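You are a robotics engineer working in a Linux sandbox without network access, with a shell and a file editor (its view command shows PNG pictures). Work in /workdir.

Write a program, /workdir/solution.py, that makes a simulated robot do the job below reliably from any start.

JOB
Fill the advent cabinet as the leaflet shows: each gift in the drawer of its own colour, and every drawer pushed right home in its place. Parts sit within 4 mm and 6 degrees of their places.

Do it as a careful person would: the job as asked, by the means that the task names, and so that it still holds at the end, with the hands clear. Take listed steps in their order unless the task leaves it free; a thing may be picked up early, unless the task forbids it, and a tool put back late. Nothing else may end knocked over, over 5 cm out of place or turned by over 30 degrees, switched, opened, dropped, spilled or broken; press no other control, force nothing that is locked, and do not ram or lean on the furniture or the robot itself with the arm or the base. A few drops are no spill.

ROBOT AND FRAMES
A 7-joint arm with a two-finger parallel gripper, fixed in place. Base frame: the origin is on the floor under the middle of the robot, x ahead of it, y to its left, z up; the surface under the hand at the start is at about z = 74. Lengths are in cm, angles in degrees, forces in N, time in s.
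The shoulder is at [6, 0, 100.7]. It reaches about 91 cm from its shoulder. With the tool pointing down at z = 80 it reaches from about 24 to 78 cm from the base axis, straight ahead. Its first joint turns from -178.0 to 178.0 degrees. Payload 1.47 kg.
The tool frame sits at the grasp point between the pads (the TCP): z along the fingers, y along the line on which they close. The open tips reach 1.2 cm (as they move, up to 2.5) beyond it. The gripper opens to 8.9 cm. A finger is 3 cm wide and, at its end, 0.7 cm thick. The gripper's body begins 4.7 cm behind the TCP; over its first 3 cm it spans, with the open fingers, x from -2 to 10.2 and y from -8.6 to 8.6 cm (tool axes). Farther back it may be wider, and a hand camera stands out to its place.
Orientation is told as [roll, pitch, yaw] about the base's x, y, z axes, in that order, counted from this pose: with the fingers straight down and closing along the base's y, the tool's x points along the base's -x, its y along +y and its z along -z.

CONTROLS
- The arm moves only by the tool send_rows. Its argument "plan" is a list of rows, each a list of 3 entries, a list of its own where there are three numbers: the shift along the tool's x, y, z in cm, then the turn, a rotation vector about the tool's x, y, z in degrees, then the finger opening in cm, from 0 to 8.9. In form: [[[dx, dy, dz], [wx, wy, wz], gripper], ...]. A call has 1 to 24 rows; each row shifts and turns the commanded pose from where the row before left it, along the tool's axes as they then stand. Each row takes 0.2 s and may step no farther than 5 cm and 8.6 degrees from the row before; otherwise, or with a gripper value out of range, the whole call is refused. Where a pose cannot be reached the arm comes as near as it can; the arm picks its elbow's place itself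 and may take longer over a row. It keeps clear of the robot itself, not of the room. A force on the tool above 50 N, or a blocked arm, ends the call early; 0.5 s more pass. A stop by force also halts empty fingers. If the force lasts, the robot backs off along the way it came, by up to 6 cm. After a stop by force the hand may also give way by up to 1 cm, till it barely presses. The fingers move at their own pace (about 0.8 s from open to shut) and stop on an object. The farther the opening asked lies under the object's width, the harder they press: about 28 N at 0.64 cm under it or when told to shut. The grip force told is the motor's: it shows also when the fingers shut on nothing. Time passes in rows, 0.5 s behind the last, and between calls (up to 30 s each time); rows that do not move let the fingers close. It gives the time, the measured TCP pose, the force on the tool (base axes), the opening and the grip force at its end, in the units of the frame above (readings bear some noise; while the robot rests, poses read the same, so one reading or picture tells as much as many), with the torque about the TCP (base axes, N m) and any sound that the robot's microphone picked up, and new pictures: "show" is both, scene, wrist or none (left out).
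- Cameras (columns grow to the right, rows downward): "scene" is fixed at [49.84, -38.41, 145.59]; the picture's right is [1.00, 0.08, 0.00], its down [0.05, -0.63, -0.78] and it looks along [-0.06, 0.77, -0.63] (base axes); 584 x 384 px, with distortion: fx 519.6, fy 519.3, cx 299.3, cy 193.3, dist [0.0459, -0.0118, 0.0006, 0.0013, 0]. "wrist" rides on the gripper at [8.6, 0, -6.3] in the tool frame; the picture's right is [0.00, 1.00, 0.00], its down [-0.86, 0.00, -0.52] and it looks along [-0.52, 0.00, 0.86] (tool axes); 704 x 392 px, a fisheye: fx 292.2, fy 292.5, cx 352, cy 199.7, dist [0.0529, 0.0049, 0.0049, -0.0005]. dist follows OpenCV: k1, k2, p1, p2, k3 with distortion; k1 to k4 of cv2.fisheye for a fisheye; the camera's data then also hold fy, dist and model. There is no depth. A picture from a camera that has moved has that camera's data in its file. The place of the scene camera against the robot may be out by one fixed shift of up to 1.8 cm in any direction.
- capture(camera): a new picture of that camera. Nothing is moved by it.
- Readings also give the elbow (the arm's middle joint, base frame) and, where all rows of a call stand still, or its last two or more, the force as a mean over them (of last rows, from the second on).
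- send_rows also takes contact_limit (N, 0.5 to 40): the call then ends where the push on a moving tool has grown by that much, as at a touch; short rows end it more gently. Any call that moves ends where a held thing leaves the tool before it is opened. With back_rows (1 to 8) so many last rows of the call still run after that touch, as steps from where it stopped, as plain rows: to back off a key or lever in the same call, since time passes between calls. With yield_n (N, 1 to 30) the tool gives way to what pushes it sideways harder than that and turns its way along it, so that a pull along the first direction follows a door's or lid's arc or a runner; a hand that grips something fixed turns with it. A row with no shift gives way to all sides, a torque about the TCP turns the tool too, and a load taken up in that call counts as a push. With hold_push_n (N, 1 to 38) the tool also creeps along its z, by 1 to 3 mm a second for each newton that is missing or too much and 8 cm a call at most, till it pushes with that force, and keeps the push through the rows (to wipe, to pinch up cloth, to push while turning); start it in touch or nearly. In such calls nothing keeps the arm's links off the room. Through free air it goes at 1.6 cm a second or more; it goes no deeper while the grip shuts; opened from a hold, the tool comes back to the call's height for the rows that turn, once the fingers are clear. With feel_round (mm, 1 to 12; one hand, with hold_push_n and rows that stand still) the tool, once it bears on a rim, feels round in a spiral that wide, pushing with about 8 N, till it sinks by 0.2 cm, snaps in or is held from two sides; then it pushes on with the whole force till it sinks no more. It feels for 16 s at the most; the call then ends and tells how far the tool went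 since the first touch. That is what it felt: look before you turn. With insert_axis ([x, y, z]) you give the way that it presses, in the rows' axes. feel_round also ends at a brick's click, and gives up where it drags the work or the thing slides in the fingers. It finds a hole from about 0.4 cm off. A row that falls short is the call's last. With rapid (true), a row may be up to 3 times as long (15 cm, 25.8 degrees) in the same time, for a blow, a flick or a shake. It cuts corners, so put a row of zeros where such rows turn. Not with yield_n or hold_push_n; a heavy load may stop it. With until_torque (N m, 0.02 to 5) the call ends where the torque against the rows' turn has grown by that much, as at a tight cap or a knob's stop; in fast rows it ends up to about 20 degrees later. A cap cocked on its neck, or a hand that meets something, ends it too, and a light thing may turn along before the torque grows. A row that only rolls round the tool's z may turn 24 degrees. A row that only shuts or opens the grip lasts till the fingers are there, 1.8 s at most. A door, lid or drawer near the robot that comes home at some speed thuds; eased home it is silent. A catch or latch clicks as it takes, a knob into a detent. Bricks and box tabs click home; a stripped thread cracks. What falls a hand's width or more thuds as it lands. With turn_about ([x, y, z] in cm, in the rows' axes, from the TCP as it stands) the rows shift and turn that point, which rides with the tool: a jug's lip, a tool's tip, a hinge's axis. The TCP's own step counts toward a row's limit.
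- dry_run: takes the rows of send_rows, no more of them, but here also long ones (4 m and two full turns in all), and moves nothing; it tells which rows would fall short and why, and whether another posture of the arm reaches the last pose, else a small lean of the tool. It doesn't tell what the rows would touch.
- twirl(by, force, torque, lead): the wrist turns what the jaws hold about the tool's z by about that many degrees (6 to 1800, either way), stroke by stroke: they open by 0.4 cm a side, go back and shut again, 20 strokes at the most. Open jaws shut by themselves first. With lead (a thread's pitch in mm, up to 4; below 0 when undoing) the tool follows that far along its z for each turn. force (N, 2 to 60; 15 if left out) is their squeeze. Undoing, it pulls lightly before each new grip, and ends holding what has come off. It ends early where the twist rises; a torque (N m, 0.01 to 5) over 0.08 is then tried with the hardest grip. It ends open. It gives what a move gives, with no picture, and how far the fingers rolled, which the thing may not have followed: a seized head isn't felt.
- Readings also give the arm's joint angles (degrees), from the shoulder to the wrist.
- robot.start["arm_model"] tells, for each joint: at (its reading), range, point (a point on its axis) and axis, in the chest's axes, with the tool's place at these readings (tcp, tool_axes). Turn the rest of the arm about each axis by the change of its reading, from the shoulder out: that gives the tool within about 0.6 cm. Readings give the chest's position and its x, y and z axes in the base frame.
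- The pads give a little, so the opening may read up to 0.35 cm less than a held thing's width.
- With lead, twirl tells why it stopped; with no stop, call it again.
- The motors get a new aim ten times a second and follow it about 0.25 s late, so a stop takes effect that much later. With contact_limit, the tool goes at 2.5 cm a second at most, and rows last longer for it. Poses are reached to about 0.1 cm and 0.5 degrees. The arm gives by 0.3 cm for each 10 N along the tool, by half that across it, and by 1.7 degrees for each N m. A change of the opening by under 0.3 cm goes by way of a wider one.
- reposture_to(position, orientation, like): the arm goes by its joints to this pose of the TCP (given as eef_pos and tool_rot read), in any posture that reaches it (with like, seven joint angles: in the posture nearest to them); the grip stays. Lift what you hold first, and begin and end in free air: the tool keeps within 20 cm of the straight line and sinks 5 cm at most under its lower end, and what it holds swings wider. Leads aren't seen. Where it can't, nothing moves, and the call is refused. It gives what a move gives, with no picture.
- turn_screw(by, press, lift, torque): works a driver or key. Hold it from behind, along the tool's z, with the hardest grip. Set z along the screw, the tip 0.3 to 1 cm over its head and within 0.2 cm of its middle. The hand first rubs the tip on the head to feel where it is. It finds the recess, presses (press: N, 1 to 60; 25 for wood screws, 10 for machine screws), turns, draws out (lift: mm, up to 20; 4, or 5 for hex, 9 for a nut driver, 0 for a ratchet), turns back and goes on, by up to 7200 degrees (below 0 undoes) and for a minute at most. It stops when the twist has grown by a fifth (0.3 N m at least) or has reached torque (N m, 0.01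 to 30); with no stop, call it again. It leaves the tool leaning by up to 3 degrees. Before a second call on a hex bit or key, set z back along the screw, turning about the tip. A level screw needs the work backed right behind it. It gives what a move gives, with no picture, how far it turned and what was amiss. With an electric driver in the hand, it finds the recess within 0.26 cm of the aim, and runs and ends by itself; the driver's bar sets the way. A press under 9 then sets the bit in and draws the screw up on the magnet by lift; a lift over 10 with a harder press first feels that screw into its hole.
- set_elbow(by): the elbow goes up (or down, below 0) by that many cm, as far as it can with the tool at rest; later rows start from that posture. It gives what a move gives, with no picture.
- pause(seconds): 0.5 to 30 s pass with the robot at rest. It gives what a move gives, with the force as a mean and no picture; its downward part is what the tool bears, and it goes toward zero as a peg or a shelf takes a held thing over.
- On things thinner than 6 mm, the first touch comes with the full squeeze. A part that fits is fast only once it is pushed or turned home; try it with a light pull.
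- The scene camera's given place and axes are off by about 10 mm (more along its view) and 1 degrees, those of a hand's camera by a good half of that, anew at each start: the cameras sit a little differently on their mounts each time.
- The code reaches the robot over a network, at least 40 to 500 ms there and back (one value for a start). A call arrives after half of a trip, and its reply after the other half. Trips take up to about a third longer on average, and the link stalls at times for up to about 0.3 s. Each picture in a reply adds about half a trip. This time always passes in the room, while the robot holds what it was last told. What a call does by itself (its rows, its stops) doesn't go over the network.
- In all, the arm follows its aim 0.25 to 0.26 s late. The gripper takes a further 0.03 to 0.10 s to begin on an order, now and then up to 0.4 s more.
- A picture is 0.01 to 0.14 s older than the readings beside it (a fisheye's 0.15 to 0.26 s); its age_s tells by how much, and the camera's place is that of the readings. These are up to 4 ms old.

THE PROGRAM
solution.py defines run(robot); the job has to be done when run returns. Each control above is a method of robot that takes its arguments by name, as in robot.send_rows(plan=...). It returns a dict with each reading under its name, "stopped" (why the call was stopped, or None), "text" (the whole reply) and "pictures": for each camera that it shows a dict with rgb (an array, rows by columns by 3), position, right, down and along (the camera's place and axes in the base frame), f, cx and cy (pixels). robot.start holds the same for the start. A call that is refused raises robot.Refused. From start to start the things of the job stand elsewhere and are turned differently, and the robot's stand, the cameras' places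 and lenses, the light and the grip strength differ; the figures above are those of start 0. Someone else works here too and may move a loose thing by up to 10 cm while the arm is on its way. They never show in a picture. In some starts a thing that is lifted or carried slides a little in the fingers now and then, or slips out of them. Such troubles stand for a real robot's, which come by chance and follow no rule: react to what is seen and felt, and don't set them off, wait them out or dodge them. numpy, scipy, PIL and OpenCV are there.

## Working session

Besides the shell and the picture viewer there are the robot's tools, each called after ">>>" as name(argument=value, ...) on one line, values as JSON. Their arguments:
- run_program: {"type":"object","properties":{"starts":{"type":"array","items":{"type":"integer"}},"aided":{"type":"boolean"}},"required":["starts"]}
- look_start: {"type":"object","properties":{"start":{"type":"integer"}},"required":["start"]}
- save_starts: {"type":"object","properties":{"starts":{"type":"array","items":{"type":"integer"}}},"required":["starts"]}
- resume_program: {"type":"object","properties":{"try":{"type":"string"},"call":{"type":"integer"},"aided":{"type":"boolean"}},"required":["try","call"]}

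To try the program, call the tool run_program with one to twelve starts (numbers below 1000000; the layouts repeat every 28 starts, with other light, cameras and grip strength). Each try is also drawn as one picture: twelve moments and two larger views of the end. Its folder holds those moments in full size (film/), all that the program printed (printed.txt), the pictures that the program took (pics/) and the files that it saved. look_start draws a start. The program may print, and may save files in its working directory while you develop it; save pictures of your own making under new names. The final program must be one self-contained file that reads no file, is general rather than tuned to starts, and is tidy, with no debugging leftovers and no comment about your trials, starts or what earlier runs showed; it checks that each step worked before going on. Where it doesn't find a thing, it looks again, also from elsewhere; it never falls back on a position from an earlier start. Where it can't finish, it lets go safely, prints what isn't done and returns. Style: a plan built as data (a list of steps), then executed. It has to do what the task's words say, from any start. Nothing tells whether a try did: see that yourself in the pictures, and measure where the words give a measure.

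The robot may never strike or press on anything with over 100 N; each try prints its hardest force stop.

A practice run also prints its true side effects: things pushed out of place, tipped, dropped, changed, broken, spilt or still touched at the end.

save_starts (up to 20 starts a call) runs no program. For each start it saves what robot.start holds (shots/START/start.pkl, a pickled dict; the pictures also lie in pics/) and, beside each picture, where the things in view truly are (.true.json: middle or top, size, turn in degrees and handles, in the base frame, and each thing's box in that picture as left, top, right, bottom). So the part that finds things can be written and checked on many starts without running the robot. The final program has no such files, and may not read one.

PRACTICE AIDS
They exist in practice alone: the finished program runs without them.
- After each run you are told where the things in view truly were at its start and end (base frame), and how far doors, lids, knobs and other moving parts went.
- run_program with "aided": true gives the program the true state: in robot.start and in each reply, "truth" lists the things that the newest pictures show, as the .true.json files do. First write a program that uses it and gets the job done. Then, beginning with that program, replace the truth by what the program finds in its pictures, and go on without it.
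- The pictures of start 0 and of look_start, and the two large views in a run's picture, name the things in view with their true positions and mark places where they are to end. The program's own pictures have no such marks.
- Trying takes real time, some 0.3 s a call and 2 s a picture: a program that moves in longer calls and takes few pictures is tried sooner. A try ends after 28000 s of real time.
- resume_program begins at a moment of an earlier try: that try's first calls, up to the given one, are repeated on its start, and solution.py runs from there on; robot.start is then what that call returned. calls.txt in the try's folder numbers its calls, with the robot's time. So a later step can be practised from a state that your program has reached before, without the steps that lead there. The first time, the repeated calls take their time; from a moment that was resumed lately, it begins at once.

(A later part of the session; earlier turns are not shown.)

>>> run_program(starts=[13,14,15,16,17,18,19,20,21,22,23,24], aided=true)

```text
start 13: the program crashed; ended at 1062 s after 357 calls; force stops 0; side effects: none; picture: runs/018_start13/film.png
truly, at the start (base frame, cm): advent cabinet middle [69.4, 22.0, 83.5], turned -90.0 degrees; red drawer middle [64.1, 39.5, 76.7], turned -90.0 degrees; red ribbon reel middle [42.1, 42.7, 75.3], turned 87.0 degrees; green drawer middle [43.0, 9.3, 76.4], turned -108.0 degrees; green ink cube middle [72.6, 36.6, 75.8], turned 71.0 degrees; yellow drawer middle [66.6, -5.0, 76.7], turned -3.0 degrees; yellow glitter pot middle [43.3, 48.9, 75.4], turned -154.0 degrees; blue drawer middle [58.1, 60.9, 75.8], turned -73.0 degrees; blue tiny parcel middle [56.0, 9.8, 75.8], turned -53.0 degrees; pink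 drawer middle [54.7, -4.1, 76.7], turned -134.0 degrees; pink ink cube middle [59.9, 25.3, 75.8], turned 47.0 degrees; teal drawer middle [65.5, 48.2, 76.7], turned -36.0 degrees; teal glitter pot middle [69.2, 5.2, 75.9], turned -93.0 degrees; orange drawer middle [51.3, 41.8, 76.7], turned 17.0 degrees; orange tiny parcel middle [58.9, 19.6, 75.8], turned 53.0 degrees; purple drawer middle [61.6, 11.1, 76.7], turned 179.0 degrees
truly, at the end (base frame, cm): advent cabinet middle [69.9, 19.1, 83.5], turned -90.0 degrees; red drawer middle [64.1, 39.5, 76.7], turned -90.0 degrees; red ribbon reel middle [65.3, 39.5, 76.2], turned -55.0 degrees; green drawer middle [49.4, 21.1, 76.7], turned -23.0 degrees; green ink cube middle [49.8, 22.0, 76.2], turned -114.0 degrees; yellow drawer middle [66.5, -5.1, 76.7], turned -3.0 degrees; yellow glitter pot middle [66.6, -4.0, 76.3], turned 167.0 degrees; blue drawer middle [57.6, 3.2, 76.7], turned -87.0 degrees; blue tiny parcel middle [56.0, 9.8, 75.8], turned -53.0 degrees; pink drawer middle [54.7, -4.1, 76.7], turned -134.0 degrees; pink ink cube middle [59.9, 25.3, 75.8], turned 47.0 degrees; teal drawer middle [65.5, 48.2, 76.7], turned -36.0 degrees; teal glitter pot middle [49.4, 6.1, 75.9], turned -178.0 degrees; orange drawer middle [51.3, 41.8, 76.7], turned 17.0 degrees; orange tiny parcel middle [58.9, 19.6, 75.8], turned 53.0 degrees; purple drawer middle [52.9, 31.2, 76.7], turned -97.0 degrees
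 ]
  the blue drawer won't stand where it can be used
    [57 c273] NOT FOUND orange gift 1
    [57 c273] NOT FOUND orange gift 1
    [58 c275] NOT FOUND orange gift 1
    [59 c277] NOT FOUND orange gift 2
    [59 c277] NOT FOUND orange gift 1
    [60 c279] NOT FOUND orange gift 3
    [60 c279] find orange gift [58.89 19.57 75.81] tilt 0 [ 0.68 -0.15  0.07  1.  ]
put the blue gift into its drawer
    [61 c286] picked blue drawer op 4.77 of 4.80 [46. 16. 81.  0. -0. -0.]
    [61 c290] set down [49.79 12.65 76.7 ]
    [62 c295] picked blue drawer op 4.8 of 4.80 [46. 16. 80.  0.  0.  0.]
    [62 c297] t918 row 12: touch  F [ 0.6 -0.3 -0.6] q  feel_down
    [62 c299] set down [49.79 12.65 76.7 ]
    [63 c305] picked blue drawer op 4.8 of 4.80 [45. 16. 81.  0. -0. -1.]
    [63 c309] set down [49.79 12.65 76.7 ]
    [64 c314] picked blue drawer op 4.81 of 4.80 [46. 16. 80. -0.  0. -1.]
    [64 c316] t966 row 12: touch  F [0.4 1.3 0.9] q  feel_down
    [64 c318] set down [49.79 12.65 76.7 ]
  the blue drawer won't stand where it can be used
    [65 c321] NOT FOUND orange gift 1
put the blue gift into its drawer
    [66 c328] picked blue drawer op 4.8 of 4.80 [45. 16. 81. -0. -0. -0.]
    [66 c332] set down [49.79 12.65 76.7 ]
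    [67 c338] picked blue drawer op 4.76 of 4.80 [45. 16. 80.  0. -0.  0.]
    [67 c342] set down [49.79 12.65 76.7 ]
    [68 c349] picked blue drawer op 4.78 of 4.80 [46. 16. 80.  0. -0. -0.]
    [68 c351] t1050 row 7: touch  F [-0.4  0.1  0. ] q  feel_down
  the spot for the blue drawer is no longer free
    [69 c355] t1059 row 7: touch  F [ 0.  -0.7 -0.6] q  feel_down
Traceback (most recent call last):
  File "solution.py", line 2150, in run
    _run(robot);D('real %.0f cpu %.0f'%(time.time()-_T0,time.process_time()))
    ~~~~^^^^^^^
  File "solution.py", line 2086, in run
    job.regroup()
    ~~~~~~~~~~~^^
  File "solution.py", line 1825, in regroup
    self.put_load_down()
    ~~~~~~~~~~~~~~~~~~^^
  File "solution.py", line 1813, in put_load_down
    self.set_down(move.target, wary=False)
    ~~~~~~~~~~~~~^^^^^^^^^^^^^^^^^^^^^^^^^
  File "solution.py", line 2105, in g
    r=f(self,*a,**k);after(self,r,*a,**k);return r
                     ~~~~~^^^^^^^^^^^^^^^
TypeError: <lambda>() got an unexpected keyword argument 'wary'

start 14: the program crashed; ended at 343 s after 132 calls; force stops 0; side effects: none; picture: runs/018_start14/film.png
truly, at the start (base frame, cm): advent cabinet middle [37.1, 54.1, 83.5], turned -45.0 degrees; red drawer middle [21.1, 55.5, 76.7], turned -126.0 degrees; red ribbon reel middle [5.7, 48.0, 74.9], turned -148.0 degrees; green drawer middle [39.4, 30.4, 76.7], turned -41.0 degrees; green ink cube middle [50.3, 46.0, 75.8], turned -168.0 degrees; yellow drawer middle [52.1, 29.2, 76.7], turned 48.0 degrees; yellow glitter pot middle [30.7, 22.8, 75.0], turned -34.0 degrees; blue drawer middle [3.1, 57.5, 76.7], turned 107.0 degrees; blue tiny parcel middle [42.1, 38.9, 75.8], turned 25.0 degrees; pink drawer middle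 [40.8, 14.3, 76.6], turned 120.0 degrees; pink ink cube middle [23.8, 35.4, 75.8], turned 31.0 degrees; teal drawer middle [7.0, 69.6, 76.4], turned -63.0 degrees; teal glitter pot middle [29.8, 47.3, 75.9], turned -20.0 degrees; orange drawer middle [10.5, 43.3, 76.4], turned 135.0 degrees; orange tiny parcel middle [23.5, 47.7, 75.8], turned 32.0 degrees; purple drawer middle [47.7, 36.6, 76.7], turned 135.0 degrees
truly, at the end (base frame, cm): advent cabinet middle [37.1, 54.1, 83.5], turned -45.0 degrees; red drawer middle [30.2, 58.5, 84.5], turned -45.0 degrees; green drawer middle [15.1, 54.0, 76.7], turned 31.0 degrees; green ink cube middle [14.2, 55.9, 76.2], turned 121.0 degrees; yellow drawer middle [52.1, 29.2, 76.7], turned 48.0 degrees; yellow glitter pot middle [30.7, 22.8, 75.0], turned -34.0 degrees; blue drawer middle [3.1, 57.5, 76.7], turned 107.0 degrees; blue tiny parcel middle [42.1, 38.9, 75.8], turned 25.0 degrees; pink drawer middle [40.8, 14.3, 76.6], turned 120.0 degrees; pink ink cube middle [23.8, 35.4, 75.8], turned 31.0 degrees; teal drawer middle [7.0, 69.6, 76.4], turned -63.0 degrees; teal glitter pot middle [29.8, 47.3, 75.9], turned -20.0 degrees; orange drawer middle [10.5, 43.3, 76.4], turned 135.0 degrees; orange tiny parcel middle [23.5, 47.7, 75.8], turned 32.0 degrees; purple drawer middle [47.7, 36.6, 76.7], turned 135.0 degrees; purple ribbon reel middle [42.8, 23.4, 75.8], turned 50.0 degrees
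0.04] 0 sc 0.96
slide the red drawer into its cell
    [13 c58] seat red gift [0.01 0.04] 0 sc 0.97
    [13 c62] picked red drawer op 4.79 of 4.80 [  58.   77.   80.  -28.   12. -113.]
    [14 c65] cab [ 0.05 -0.03] 0.08 sup 0.81
    [14 c65] load red drawer 0.02 0.0 [2.33 0.07 2.91]
    [14 c65] seat red gift [ 0.04 -0.02] 0 sc 0.91
    [14 c68] cell True [ 0.64 -0.93 -3.4 ] q [ 70.  18.  -0. 122. -44.  17.  64.]
push the red drawer home
    [14 c74] t200 row 10: touch  F [-0.4  0.1 -0.4] q  push_home
    [15 c76] cab [-0.01  0.01] -0.10 sup 0.81
    [15 c76] home red drawer True -0.08 0.80
put the green gift into its drawer
    [16 c83] picked green drawer op 4.78 of 4.80 [46. 42. 80. -0. -0.  6.]
    [16 c85] t226 row 12: touch  F [1.1 1.1 0. ] q  feel_down
    [16 c87] set down [34.55 34.95 76.7 ]
    [18 c97] picked green gift op 2.41 of 2.40 [ 63.  45.  80.  37. -26.  56.]
    [18 c102] set down [17.97 53.25 75.8 ]
    [19 c108] picked green gift op 2.41 of 2.40 [55. 77. 80. -0. -0. 39.]
    [20 c110] find green drawer [34.51 34.81 76.7 ] tilt 0 [0.78 0.28 0.   1.  ]
    [20 c110] load green gift 0.16 0.0 [-0.19  0.    2.59]
centre the green gift
    [20 c117] reposture
    [21 c118] seat green gift [-0.   0.2] 1 sc 0.90
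slide the green drawer into its cell
    [22 c119] seat green gift [-0.   0.2] 1 sc 0.89
    [22 c123] picked green drawer op 4.8 of 4.80 [ 42.  48.  80.  21. -22.  44.]
    [23 c126] cab [ 0.03 -0.02] 0.03 sup 0.83
    [23 c126] load green drawer 0.19 0.0 [2.21 0.08 3.12]
    [23 c126] seat green gift [0.2  1.33] 0 sc 0.99
  the green gift has slid in its drawer
Traceback (most recent call last):
  File "solution.py", line 2150, in run
    _run(robot);D('real %.0f cpu %.0f'%(time.time()-_T0,time.process_time()))
    ~~~~^^^^^^^
  File "solution.py", line 2086, in run
    job.regroup()
    ~~~~~~~~~~~^^
  File "solution.py", line 1825, in regroup
    self.put_load_down()
    ~~~~~~~~~~~~~~~~~~^^
  File "solution.py", line 1813, in put_load_down
    self.set_down(move.target, wary=False)
    ~~~~~~~~~~~~~^^^^^^^^^^^^^^^^^^^^^^^^^
  File "solution.py", line 2105, in g
    r=f(self,*a,**k);after(self,r,*a,**k);return r
                     ~~~~~^^^^^^^^^^^^^^^
TypeError: <lambda>() got an unexpected keyword argument 'wary'

start 15: the program ran to its end; ended at 1267 s after 519 calls; force stops 0; side effects: none; picture: runs/018_start15/film.png
truly, at the start (base frame, cm): advent cabinet middle [40.6, 57.6, 83.5], turned -45.0 degrees; red drawer middle [21.4, 63.1, 76.7], turned 43.0 degrees; red ribbon reel middle [60.1, 43.3, 75.8], turned 6.0 degrees; green drawer middle [40.0, 32.2, 76.7], turned -45.0 degrees; green ink cube middle [27.2, 31.6, 74.9], turned -126.0 degrees; yellow drawer middle [56.0, 29.4, 76.7], turned 11.0 degrees; yellow glitter pot middle [40.9, 45.5, 75.9], turned -133.0 degrees; blue drawer middle [11.1, 58.4, 76.7], turned 114.0 degrees; blue tiny parcel middle [35.4, 35.4, 75.8], turned -167.0 degrees; pink drawer middle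 [43.3, 21.0, 76.7], turned 146.0 degrees; pink ink cube middle [35.4, 51.7, 75.8], turned 70.0 degrees; teal drawer middle [14.4, 77.1, 76.4], turned -122.0 degrees; teal glitter pot middle [9.4, 49.0, 75.0], turned -41.0 degrees; orange drawer middle [24.3, 53.4, 76.7], turned -61.0 degrees; orange tiny parcel middle [30.1, 48.7, 75.8], turned -31.0 degrees; purple drawer middle [48.2, 36.5, 76.7], turned 38.0 degrees
truly, at the end (base frame, cm): advent cabinet middle [47.6, 51.5, 83.5], turned -45.0 degrees; red drawer middle [40.7, 56.1, 84.5], turned -45.0 degrees; green drawer middle [44.5, 52.1, 84.5], turned -45.0 degrees; yellow drawer middle [48.2, 48.4, 84.5], turned -45.0 degrees; blue drawer middle [52.0, 44.6, 84.5], turned -46.0 degrees; pink drawer middle [40.8, 56.0, 80.3], turned -45.0 degrees; teal drawer middle [44.5, 52.2, 80.3], turned -45.0 degrees; orange drawer middle [48.2, 48.4, 80.3], turned -45.0 degrees; purple drawer middle [52.0, 44.6, 80.3], turned -45.0 degrees; black project board middle [33.6, 50.6, 74.4], turned -45.0 degrees
ush the orange drawer home
    [69 c436] t1072 row 9: touch  F [-0.4  0.7  0.3] q  push_home
    [70 c438] cab [-0.01  0.02] 0.05 sup 0.86
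    [70 c438] home orange drawer True -0.03 0.93
put the purple gift into its drawer
    [71 c445] picked purple drawer op 4.81 of 4.80 [56. 41. 81. 30. -2. 87.]
    [71 c449] set down [43.03 33.56 76.7 ]
    [72 c457] picked purple gift op 2.57 of 2.60 [ 81.  61.  79. -15. -26. -31.]
    [72 c461] set down [26.86 51.26 75.8 ]
    [72 c463] reposture
    [73 c468] picked purple gift op 2.53 of 2.60 [ 55.  68.  80.   0.  -0. -35.]
    [74 c470] find purple drawer [42.95 33.84 76.7 ] tilt 0 [0.75 0.27 0.   1.  ]
    [74 c470] load purple gift 0.02 0.0 [-0.    0.    2.81]
centre the purple gift
    [75 c477] find purple drawer [42.98 33.79 76.7 ] tilt 0 [0.63 0.34 0.   1.  ]
    [75 c477] seat purple gift [-0.09  0.31] 0 sc 0.98
    [75 c480] t1188 row 10: touch  F [-0.8 -0.4 -0.2] q  feel_down
    [76 c485] find purple drawer [42.98 33.82 76.7 ] tilt 0 [0.61 0.34 0.   1.  ]
    [76 c485] seat purple gift [-0.16  0.04] 0 sc 0.98
slide the purple drawer into its cell
    [77 c487] find purple drawer [42.96 33.79 76.7 ] tilt 0 [0.6  0.33 0.   1.  ]
    [77 c487] seat purple gift [-0.16  0.04] 0 sc 0.98
    [77 c491] picked purple drawer op 4.79 of 4.80 [ 47.  40.  80.  20. -22.  42.]
    [78 c493] cab [ 0.03 -0.02] 0.11 sup 0.82
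    [78 c493] load purple drawer 0.02 0.0 [2.38 0.01 3.  ]
    [78 c493] seat purple gift [-0.22 -0.02] 0 sc 0.88
    [78 c496] cell True [ 0.29 -1.13 -0.4 ] q [ 70.  27. -21. 122.  54.   6. -44.]
push the purple drawer home
    [78 c502] t1234 row 11: touch  F [-0.8  0.2  0.4] q  push_home
    [79 c504] cab [0.02 0.03] 0.32 sup 0.82
    [79 c504] home purple drawer True -0.05 0.85
check the cabinet
    [80 c507] cab [-0.03  0.04] -0.36 sup 0.89
    [80 c507] home red drawer True -0.23 0.83
    [80 c507] home green drawer True -0.17 0.95
    [80 c507] home pink drawer True -0.06 0.78
    [80 c507] home teal drawer True -0.02 0.78
    [81 c509] cab [-0.01 -0.01] 0.21 sup 0.89
    [81 c509] home yellow drawer True -0.18 0.94
    [81 c509] home blue drawer True -0.09 0.88
    [81 c509] home orange drawer True -0.05 0.90
    [81 c509] home purple drawer True -0.05 0.72
push the red drawer home
    [81 c515] t1257 row 9: touch  F [ 0.7  0.6 -0.7] q  push_home
    [82 c517] cab [ 0.01 -0.  ] -0.17 sup 0.78
    [82 c517] home red drawer True -0.08 0.82
The cabinet is filled.
    [82 c519] real 1694 cpu 212

start 16: the program ran to its end; ended at 735 s after 278 calls; force stops 0; side effects: none; picture: runs/018_start16/film.png
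truly, at the start (base frame, cm): advent cabinet middle [28.7, 68.6, 83.0], turned 153.0 degrees; red drawer middle [9.1, 69.4, 76.7], turned 32.0 degrees; red ribbon reel middle [5.5, 41.4, 74.9], turned 179.0 degrees; green drawer middle [25.1, 33.6, 76.7], turned 97.0 degrees; green ink cube middle [-5.3, 50.2, 74.9], turned -148.0 degrees; yellow drawer middle [39.4, 34.4, 76.7], turned -118.0 degrees; yellow glitter pot middle [24.4, 44.1, 75.9], turned 87.0 degrees; blue drawer middle [-7.7, 61.4, 76.7], turned -36.0 degrees; blue tiny parcel middle [27.6, 52.7, 75.8], turned 67.0 degrees; pink drawer middle [32.0, 26.1, 76.7], turned -45.0 degrees; pink ink cube middle [52.7, 35.4, 74.9], turned 117.0 degrees; teal drawer middle [1.6, 78.3, 76.5], turned -23.0 degrees; teal glitter pot middle [11.5, 43.1, 75.9], turned -78.0 degrees; orange drawer middle [11.8, 55.8, 76.7], turned 47.0 degrees; orange tiny parcel middle [-2.5, 57.3, 75.8], turned -43.0 degrees; purple drawer middle [33.1, 41.2, 76.7], turned -22.0 degrees
truly, at the end (base frame, cm): advent cabinet middle [28.7, 68.6, 83.0], turned 153.0 degrees; red drawer middle [9.1, 69.4, 76.7], turned 32.0 degrees; red ribbon reel middle [8.7, 70.3, 76.2], turned 156.0 degrees; green drawer middle [25.1, 33.6, 76.7], turned 97.0 degrees; green ink cube middle [24.2, 33.3, 76.2], turned -174.0 degrees; yellow drawer middle [39.4, 34.4, 76.7], turned -118.0 degrees; yellow glitter pot middle [40.3, 33.8, 76.3], turned 35.0 degrees; blue drawer middle [20.8, 44.4, 76.7], turned 22.0 degrees; blue tiny parcel middle [20.3, 45.4, 76.2], turned 24.0 degrees; pink drawer middle [28.3, 51.8, 76.7], turned 17.0 degrees; pink ink cube middle [52.7, 35.4, 74.9], turned 117.0 degrees; teal drawer middle [7.0,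 48.0, 76.7], turned -42.0 degrees; teal glitter pot middle [7.8, 48.7, 76.3], turned -69.0 degrees; orange drawer middle [11.8, 55.8, 76.7], turned 47.0 degrees; orange tiny parcel middle [11.1, 56.6, 76.2], turned -132.0 degrees; purple drawer middle [34.0, 42.6, 76.7], turned -74.0 degrees
ripped as it lies
put the pink gift into its drawer
  the pink gift can't be gripped as it lies
put the pink gift into its drawer
  the pink gift can't be gripped as it lies
put the pink gift into its drawer
  the pink gift can't be gripped as it lies
put the teal gift into its drawer
    [45 c184] find teal drawer [ 1.89 79.03 76.42] tilt 12 [0.94 0.31 0.   1.92]
    [45 c189] picked teal drawer op 4.8 of 4.80 [ 79.  93.  80. -22. -23. -23.]
    [45 c193] set down [ 7.62 48.69 76.7 ]
    [46 c200] picked teal gift op 2.43 of 2.50 [43. 83. 80.  0. -0. 44.]
    [47 c202] load teal gift 0.06 0.0 [-0.06  0.05  2.82]
centre the teal gift
    [48 c210] seat teal gift [-0.07 -0.41] 0 sc 0.98
    [48 c213] t571 row 9: touch  F [-1.  -0.6  1. ] q  feel_down
    [49 c218] seat teal gift [0.1  0.16] 0 sc 0.98
put the orange gift into its drawer
    [50 c225] picked orange gift op 2.19 of 2.20 [58. 98. 80.  0. -0. 39.]
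    [51 c227] load orange gift 0.08 0.0 [-0.01  0.05  2.63]
centre the orange gift
    [52 c235] seat orange gift [0.09 0.18] 2 sc 0.85
put the purple gift into its drawer
    [53 c237] find purple drawer [33.45 42.02 76.7 ] tilt 0 [ 0.75 -0.12  0.05  1.  ]
    [53 c241] picked purple drawer op 4.81 of 4.80 [50. 57. 80. -0.  0. 11.]
    [53 c243] t647 row 12: touch  F [0.6 0.5 0.1] q  feel_down
    [53 c245] set down [34.82 42.85 76.7 ]
    [53 c249] reposture
    [54 c255] picked purple gift op 2.61 of 2.63 [ 73. 107.  79.  28. -12.  66.]
    [54 c259] set down [ 1.19 54.65 75.8 ]
    [55 c265] picked purple gift op 2.56 of 2.60 [55. 95. 80.  0.  0. 58.]
    [56 c267] load purple gift 0.01 0.0 [0.03 0.05 2.69]
centre the purple gift
    [56 c275] reposture
    [57 c276] find purple drawer [34.83 42.76 76.7 ] tilt 0 [0.72 0.33 0.   1.  ]
    [57 c276] seat purple gift [ 0.04 -0.03] 0 sc 0.96
Not done: stand the cabinet on the board; slide the red drawer into its cell; push the red drawer home; slide the green drawer into its cell; push the green drawer home; slide the yellow drawer into its cell; push the yellow drawer home; slide the blue drawer into its cell; push the blue drawer home; put the pink gift into its drawer; centre the pink gift; slide the pink drawer into its cell; push the pink drawer home; slide the teal drawer into its cell; push the teal drawer home; slide the orange drawer into its cell; push the orange drawer home; slide the purple drawer into its cell; push the purple drawer home; check the cabinet
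    [57 c278] real 1127 cpu 149

start 17: the program crashed; ended at 558 s after 206 calls; force stops 0; side effects: none; picture: runs/018_start17/film.png
truly, at the start (base frame, cm): advent cabinet middle [40.6, 57.6, 83.5], turned -45.0 degrees; red drawer middle [19.5, 61.6, 76.7], turned -38.0 degrees; red ribbon reel middle [24.0, 54.2, 75.8], turned -178.0 degrees; green drawer middle [42.8, 32.8, 76.7], turned 153.0 degrees; green ink cube middle [36.8, 47.0, 75.8], turned 18.0 degrees; yellow drawer middle [55.4, 35.3, 76.7], turned -45.0 degrees; blue drawer middle [9.7, 67.8, 76.7], turned 176.0 degrees; blue tiny parcel middle [29.2, 44.3, 75.8], turned -140.0 degrees; pink drawer middle [49.8, 24.8, 76.7], turned -46.0 degrees; teal drawer middle [20.6, 75.5, 76.7], turned 154.0 degrees; teal glitter pot middle [15.5, 43.3, 75.2], turned -41.0 degrees; orange drawer middle [10.5, 53.5, 76.7], turned -30.0 degrees; orange tiny parcel middle [34.0, 51.5, 75.8], turned -138.0 degrees; purple drawer middle [48.8, 40.6, 76.7], turned -134.0 degrees; purple ribbon reel middle [24.0, 69.9, 75.8], turned -67.0 degrees; black project board middle [33.6, 50.6, 74.4], turned -45.0 degrees
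truly, at the end (base frame, cm): advent cabinet middle [30.3, 68.6, 83.5], turned -45.0 degrees; red drawer middle [23.4, 73.0, 84.5], turned -45.0 degrees; green drawer middle [42.7, 32.7, 76.7], turned -8.0 degrees; green ink cube middle [43.4, 34.7, 76.2], turned -98.0 degrees; yellow drawer middle [55.4, 35.3, 76.7], turned -45.0 degrees; blue drawer middle [9.7, 67.8, 76.7], turned 176.0 degrees; blue tiny parcel middle [29.2, 44.3, 75.8], turned -140.0 degrees; pink drawer middle [49.8, 24.8, 76.7], turned -46.0 degrees; teal drawer middle [33.5, 36.1, 76.7], turned 3.0 degrees; teal glitter pot middle [15.5, 43.3, 75.2], turned -41.0 degrees; orange drawer middle [10.5, 53.5, 76.7], turned -30.0 degrees; orange tiny parcel middle [33.8, 52.3, 75.8], turned -140.0 degrees; purple drawer middle [48.8, 40.6, 76.7], turned -134.0 degrees; purple ribbon reel middle [22.8, 47.2, 75.8], turned -92.0 degrees; black project board middle [33.6, 50.6, 74.4], turned -45.0 degrees; advent cabinet leaflet middle [80.7, 50.3, 87.3], turned -45.0 degrees

    [26 c161] find orange gift [33.77 52.31 75.81] tilt 0 [ 0.67 -0.24  0.03  1.  ]
    [26 c161] NOT FOUND green gift 1
    [27 c163] NOT FOUND green gift 1
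    [28 c165] NOT FOUND green gift 2
    [28 c165] NOT FOUND green gift 1
    [29 c167] NOT FOUND green gift 3
    [29 c167] NOT FOUND green gift 1
    [30 c169] NOT FOUND green gift 4
    [30 c169] NOT FOUND green gift 1
    [31 c171] NOT FOUND green gift 5
    [31 c171] NOT FOUND green gift 1
    [32 c173] NOT FOUND green gift 6
    [32 c173] NOT FOUND green gift 1
    [33 c175] NOT FOUND green gift 7
    [33 c175] NOT FOUND green gift 1
    [34 c177] NOT FOUND green gift 8
    [34 c177] NOT FOUND green gift 1
    [35 c179] NOT FOUND green gift 9
    [35 c179] NOT FOUND green gift 1
    [36 c181] NOT FOUND green gift 10
    [36 c181] NOT FOUND green gift 1
    [37 c183] NOT FOUND green gift 11
    [37 c183] NOT FOUND green gift 1
    [38 c185] NOT FOUND green gift 12
    [38 c185] NOT FOUND green gift 1
    [39 c187] NOT FOUND green gift 13
    [39 c187] NOT FOUND green gift 1
    [40 c189] NOT FOUND green gift 14
    [40 c189] NOT FOUND green gift 1
    [41 c191] NOT FOUND green gift 15
    [41 c191] NOT FOUND green gift 1
put the green gift into its drawer
    [42 c194] NOT FOUND green gift 1
    [42 c194] find green drawer [35.32 48.79 76.7 ] tilt 0 [0.71 0.   0.   1.  ]
    [42 c198] picked green drawer op 4.81 of 4.80 [ 57.  59.  81.  -0.  -0. -28.]
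    [42 c200] t546 row 8: touch  F [0.  0.3 0.4] q  feel_down
  the spot for the green drawer is no longer free
    [43 c204] t555 row 8: touch  F [ 0.6 -1.3  0.2] q  feel_down
Traceback (most recent call last):
  File "solution.py", line 2150, in run
    _run(robot);D('real %.0f cpu %.0f'%(time.time()-_T0,time.process_time()))
    ~~~~^^^^^^^
  File "solution.py", line 2086, in run
    job.regroup()
    ~~~~~~~~~~~^^
  File "solution.py", line 1825, in regroup
    self.put_load_down()
    ~~~~~~~~~~~~~~~~~~^^
  File "solution.py", line 1813, in put_load_down
    self.set_down(move.target, wary=False)
    ~~~~~~~~~~~~~^^^^^^^^^^^^^^^^^^^^^^^^^
  File "solution.py", line 2105, in g
    r=f(self,*a,**k);after(self,r,*a,**k);return r
                     ~~~~~^^^^^^^^^^^^^^^
TypeError: <lambda>() got an unexpected keyword argument 'wary'

start 18: the program crashed; ended at 494 s after 210 calls; force stops 0; side effects: none; picture: runs/018_start18/film.png
truly, at the start (base frame, cm): advent cabinet middle [26.5, 57.6, 83.5], turned -45.0 degrees; red drawer middle [16.2, 55.6, 76.7], turned 55.0 degrees; red ribbon reel middle [11.5, 63.5, 75.8], turned -100.0 degrees; green drawer middle [22.0, 29.5, 76.7], turned 155.0 degrees; green ink cube middle [24.9, 48.6, 75.8], turned 121.0 degrees; yellow drawer middle [41.3, 32.4, 76.7], turned -140.0 degrees; yellow glitter pot middle [16.3, 71.4, 75.9], turned -77.0 degrees; blue drawer middle [-8.2, 63.3, 76.7], turned 116.0 degrees; blue tiny parcel middle [11.4, 32.7, 74.9], turned -103.0 degrees; pink drawer middle [29.9, 23.7, 76.7], turned -148.0 degrees; pink ink cube middle [37.6, 66.6, 74.9], turned -98.0 degrees; teal drawer middle [2.5, 66.2, 76.7], turned 133.0 degrees; teal glitter pot middle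 [16.1, 41.0, 75.9], turned -143.0 degrees; orange drawer middle [-5.0, 51.9, 76.4], turned 32.0 degrees; orange tiny parcel middle [36.9, 18.4, 74.9], turned 27.0 degrees; purple drawer middle [33.6, 40.1, 76.7], turned 97.0 degrees
truly, at the end (base frame, cm): advent cabinet middle [26.5, 57.6, 83.5], turned -45.0 degrees; red drawer middle [19.6, 62.0, 84.5], turned -45.0 degrees; green drawer middle [23.4, 58.2, 84.5], turned -45.0 degrees; yellow drawer middle [12.7, 49.5, 76.7], turned 33.0 degrees; yellow glitter pot middle [11.5, 51.3, 76.3], turned 15.0 degrees; blue drawer middle [-8.2, 63.3, 76.7], turned 116.0 degrees; blue tiny parcel middle [11.4, 32.7, 74.9], turned -103.0 degrees; pink drawer middle [29.9, 23.7, 76.7], turned -148.0 degrees; pink ink cube middle [37.6, 66.6, 74.9], turned -98.0 degrees; teal drawer middle [2.5, 66.2, 76.7], turned 133.0 degrees; teal glitter pot middle [16.1, 41.0, 75.9], turned -143.0 degrees; orange drawer middle [-5.0, 51.9, 76.4], turned 32.0 degrees; orange tiny parcel middle [36.9, 18.4, 74.9], turned 27.0 degrees; purple drawer middle [33.6, 40.1, 76.7], turned 97.0 degrees; black project board middle [19.4, 50.6, 74.4], turned -45.0 degrees
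-0.  0. 40.]
    [26 c153] load yellow gift 0.00 0.0 [ 0.12 -0.    2.87]
centre the yellow gift
    [27 c164] reposture
    [28 c166] seat yellow gift [-0.17 -0.8 ] 0 sc 0.84
    [28 c169] t410 row 9: touch  F [0.7 0.3 1.2] q  feel_down
    [30 c176] seat yellow gift [0.09 0.06] 0 sc 0.91
slide the yellow drawer into its cell
    [32 c180] seat yellow gift [0.12 0.06] 0 sc 0.88
    [32 c185] picked yellow drawer op 4.8 of 4.80 [ 48.  46.  80. -30.   3. -95.]
    [33 c189] cab [-0.01  0.01] 0.19 sup 0.85
    [33 c189] load yellow drawer 0.23 6.8 [ 2.04 -0.23  2.91]
    [33 c189] seat yellow gift [ 0.86 -0.37] 0 sc 0.29
    [33 c192] t460 row 6: touch  F [-0.6 -0.2  0.5] q  try_cell
    [33 c193] cell False [ 0.08  1.34 -0.9 ] q [ 64.   2.  10. 142. -60.  17.  84.]
    [34 c194] cab [ 0.01 -0.  ] -0.05 sup 0.84
    [34 c194] load yellow drawer 0.21 0.0 [ 1.96 -0.19  3.11]
    [34 c194] seat yellow gift [-0.24  1.23] 0 sc 0.28
    [34 c197] t467 row 7: touch  F [-0.4  0.9 -0.1] q  try_cell
    [34 c198] cell False [ 0.42  0.14 -0.2 ] q [ 64.   2.  10. 142. -59.  18.  84.]
    [35 c199] cab [ 0.02 -0.  ] -0.05 sup 0.85
    [35 c199] load yellow drawer 0.48 7.1 [ 1.61 -0.14  3.43]
    [35 c199] seat yellow gift [ 0.86 -0.27] 0 sc 0.26
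    [35 c202] t474 row 5: touch  F [-1.  -0.3 -0.3] q  try_cell
    [35 c203] cell False [ 0.57 -0.   -0.5 ] q [ 64.   2.  11. 142. -60.  18.  84.]
    [36 c204] cab [-0.02  0.02] 0.03 sup 0.86
    [36 c204] load yellow drawer 0.84 0.0 [1.32 0.02 4.22]
  the yellow drawer has slid in the fingers
    [37 c208] t491 row 12: touch  F [-0.1 -0.6  0.9] q  feel_down
Traceback (most recent call last):
  File "solution.py", line 2150, in run
    _run(robot);D('real %.0f cpu %.0f'%(time.time()-_T0,time.process_time()))
    ~~~~^^^^^^^
  File "solution.py", line 2086, in run
    job.regroup()
    ~~~~~~~~~~~^^
  File "solution.py", line 1825, in regroup
    self.put_load_down()
    ~~~~~~~~~~~~~~~~~~^^
  File "solution.py", line 1813, in put_load_down
    self.set_down(move.target, wary=False)
    ~~~~~~~~~~~~~^^^^^^^^^^^^^^^^^^^^^^^^^
  File "solution.py", line 2105, in g
    r=f(self,*a,**k);after(self,r,*a,**k);return r
                     ~~~~~^^^^^^^^^^^^^^^
TypeError: <lambda>() got an unexpected keyword argument 'wary'

start 19: the program ran to its end; ended at 1182 s after 495 calls; force stops 0; side effects: none; picture: runs/018_start19/film.png
truly, at the start (base frame, cm): advent cabinet middle [33.6, 50.5, 83.5], turned -45.0 degrees; red drawer middle [7.2, 59.9, 76.7], turned 48.0 degrees; red ribbon reel middle [30.8, 39.7, 75.8], turned 16.0 degrees; green drawer middle [35.4, 28.2, 76.7], turned -134.0 degrees; green ink cube middle [17.2, 30.3, 75.4], turned 44.0 degrees; yellow drawer middle [48.3, 28.2, 76.7], turned -45.0 degrees; yellow glitter pot middle [24.8, 20.1, 75.0], turned 37.0 degrees; blue drawer middle [-4.2, 59.7, 76.3], turned 125.0 degrees; blue tiny parcel middle [23.2, 67.2, 75.8], turned 14.0 degrees; pink drawer middle [35.2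, 12.9, 76.7], turned -48.0 degrees; pink ink cube middle [21.6, 23.3, 74.9], turned 51.0 degrees; teal drawer middle [9.1, 69.8, 76.8], turned 39.0 degrees; teal glitter pot middle [15.2, 36.0, 75.9], turned -140.0 degrees; orange drawer middle [3.5, 43.6, 76.5], turned -86.0 degrees; orange tiny parcel middle [24.1, 33.0, 75.8], turned 9.0 degrees; purple drawer middle [40.7, 34.5, 76.7], turned 146.0 degrees
truly, at the end (base frame, cm): advent cabinet middle [33.8, 50.7, 83.5], turned -43.0 degrees; red drawer middle [26.8, 54.9, 84.5], turned -43.0 degrees; green drawer middle [30.7, 51.3, 84.5], turned -43.0 degrees; yellow drawer middle [34.5, 47.6, 84.5], turned -43.0 degrees; blue drawer middle [38.4, 43.9, 84.5], turned -43.0 degrees; pink drawer middle [26.8, 54.9, 80.3], turned -43.0 degrees; teal drawer middle [30.7, 51.2, 80.3], turned -43.0 degrees; orange drawer middle [34.6, 47.6, 80.3], turned -43.0 degrees; purple drawer middle [38.4, 43.9, 80.3], turned -43.0 degrees; black project board middle [26.5, 43.5, 74.4], turned -45.0 degrees
ft [0.02 0.11] 2 sc 0.87
    [68 c419] picked orange drawer op 4.78 of 4.80 [ 46.  77.  80.  21. -22.  43.]
    [69 c422] cab [0.01 0.03] 0.18 sup 0.87
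    [69 c422] load orange drawer 0.05 0.0 [2.34 0.05 2.88]
    [69 c422] seat orange gift [0.02 0.08] 2 sc 0.73
    [69 c426] cell True [ 1.27 -0.04  0.2 ] q [ 57.  22.  19. 122. 111. -22. -91.]
push the orange drawer home
    [69 c432] t1046 row 11: touch  F [-0.6 -0.2 -1. ] q  push_home
    [70 c434] cab [ 0.01 -0.02] 0.06 sup 0.88
    [70 c434] home orange drawer True -0.05 0.91
put the purple gift into its drawer
    [70 c438] reposture
    [71 c440] find purple drawer [40.24 33.66 76.7 ] tilt 0 [0.68 0.38 0.   1.  ]
    [71 c444] picked purple drawer op 4.77 of 4.80 [48. 44. 81. -0. -0. 11.]
    [71 c449] set down [45.35 29.27 76.7 ]
    [73 c454] find purple drawer [45.25 29.14 76.7 ] tilt 0 [0.5  0.29 0.   1.  ]
    [73 c458] picked purple gift op 2.53 of 2.63 [ 59.  40.  80.   0.  -0. -46.]
    [74 c460] find purple drawer [45.27 29.13 76.7 ] tilt 0 [0.53 0.06 0.03 1.  ]
    [74 c460] load purple gift 0.10 0.0 [-0.17 -0.03  2.58]
centre the purple gift
    [75 c467] find purple drawer [45.34 29.08 76.7 ] tilt 0 [0.69 0.28 0.02 1.  ]
    [75 c467] seat purple gift [-0.02  0.07] 0 sc 0.98
slide the purple drawer into its cell
    [76 c469] find purple drawer [45.33 29.08 76.7 ] tilt 0 [0.67 0.3  0.   1.  ]
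    [76 c469] seat purple gift [0.01 0.04] 0 sc 0.97
    [76 c473] picked purple drawer op 4.79 of 4.80 [ 46.  34.  80.  20. -22.  43.]
    [77 c476] cab [-0.02  0.05] -0.10 sup 0.83
    [77 c476] load purple drawer 0.03 0.0 [2.3  0.02 2.81]
    [77 c476] seat purple gift [-0.09 -0.02] 0 sc 0.94
    [77 c479] cell True [-0.21  0.08 -0.8 ] q [-99. -14. 152. 146. -13.  -9.  22.]
push the purple drawer home
    [77 c485] t1164 row 9: touch  F [ 0.3  0.7 -0.5] q  push_home
    [78 c487] cab [ 0.   -0.03] -0.01 sup 0.80
    [78 c487] home purple drawer True -0.06 0.91
check the cabinet
    [79 c490] cab [-0.02  0.04] -0.11 sup 0.84
    [79 c490] home red drawer True -0.11 0.86
    [79 c490] home green drawer True -0.08 0.87
    [79 c490] home pink drawer True -0.06 0.81
    [79 c490] home teal drawer True -0.04 0.89
    [80 c492] cab [0.01 0.01] 0.16 sup 0.87
    [80 c492] home yellow drawer True -0.10 0.93
    [80 c492] home blue drawer True -0.11 0.83
    [80 c492] home orange drawer True -0.03 0.91
    [80 c492] home purple drawer True -0.06 0.73
The cabinet is filled.
    [80 c494] real 1583 cpu 175

start 20: the program crashed; ended at 265 s after 90 calls; force stops 0; side effects: none; picture: runs/018_start20/film.png
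truly, at the start (base frame, cm): advent cabinet middle [51.0, 51.7, 83.1], turned 74.0 degrees; red drawer middle [27.9, 51.6, 76.7], turned -167.0 degrees; red ribbon reel middle [31.5, 38.2, 75.8], turned 55.0 degrees; green drawer middle [43.6, 21.6, 76.7], turned -45.0 degrees; green ink cube middle [61.5, 13.7, 74.9], turned -52.0 degrees; yellow drawer middle [58.9, 24.7, 76.7], turned -45.0 degrees; yellow glitter pot middle [39.5, 28.8, 75.9], turned 135.0 degrees; blue drawer middle [12.4, 56.3, 76.7], turned -13.0 degrees; blue tiny parcel middle [43.7, 32.4, 75.8], turned -52.0 degrees; pink drawer middle [51.2, 18.1, 76.7], turned 56.0 degrees; pink ink cube middle [57.1, 35.8, 75.8], turned 85.0 degrees; teal drawer middle [19.8, 72.9, 75.8], turned 140.0 degrees; teal glitter pot middle [34.9, 21.2, 75.9], turned 58.0 degrees; orange drawer middle [21.4, 43.1, 76.7], turned 52.0 degrees; orange tiny parcel middle [37.3, 58.2, 75.8], turned -48.0 degrees; purple drawer middle [52.8, 30.8, 76.7], turned -45.0 degrees
truly, at the end (base frame, cm): advent cabinet middle [44.4, 47.1, 83.5], turned -45.0 degrees; red drawer middle [30.2, 41.8, 76.7], turned 11.0 degrees; red ribbon reel middle [29.3, 43.7, 76.2], turned 26.0 degrees; green drawer middle [43.6, 21.6, 76.7], turned -45.0 degrees; yellow drawer middle [58.9, 24.7, 76.7], turned -45.0 degrees; yellow glitter pot middle [39.5, 28.8, 75.9], turned 135.0 degrees; blue drawer middle [12.4, 56.3, 76.7], turned -13.0 degrees; blue tiny parcel middle [43.7, 32.4, 75.8], turned -52.0 degrees; pink ink cube middle [57.1, 35.8, 75.8], turned 85.0 degrees; teal drawer middle [19.8, 72.9, 75.8], turned 140.0 degrees; teal glitter pot middle [34.9, 21.2, 75.9], turned 58.0 degrees; orange drawer middle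 [21.4, 43.1, 76.7], turned 52.0 degrees; orange tiny parcel middle [21.6, 57.6, 75.8], turned 165.0 degrees; purple drawer middle [52.8, 30.8, 76.7], turned -45.0 degrees; purple ribbon reel middle [37.2, 41.2, 75.8], turned -101.0 degrees; black project board middle [37.1, 40.0, 74.4], turned -45.0 degrees
find the things
    [5 c15] reposture
    [6 c16] cam [ 8.6   0.48 -6.03] [-25.   -24.26  88.25] missing [] odd [('cabinet', 3)]
stand the cabinet on the board
    [7 c24] picked orange gift op 2.21 of 2.20 [  66.   62.   80.   -0.   -0. -110.]
    [7 c29] set down [21.59 57.51 75.81]
    [8 c31] cab [-0.06 -0.04] -0.16 sup 0.85
    [8 c36] picked cabinet op 0.41 of 0.40 [ 67.  50.  92.   6. -11.  23.]
    [8 c40] set down [41.75 44.57 74.9 ]
    [9 c43] cab [0.07 0.01] -0.25 sup 0.84
put the red gift into its drawer
    [10 c50] picked red gift op 2.56 of 2.60 [ 46.  56.  80.   0.   0. -14.]
    [11 c53] load red gift 0.04 0.0 [-0.    0.02  2.68]
centre the red gift
    [12 c62] seat red gift [ 0.21 -0.09] 0 sc 0.96
    [12 c66] t200 row 8: touch  F [-0.6  0.4  1. ] q  feel_down
    [13 c72] seat red gift [-0.06  0.11] 0 sc 0.97
slide the red drawer into its cell
    [14 c74] seat red gift [-0.06  0.11] 0 sc 0.97
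    [14 c79] picked red drawer op 4.79 of 4.80 [  58.   69.   80.  -17.   25. -146.]
    [15 c84] cab [ 0.03 -0.03] -0.10 sup 0.80
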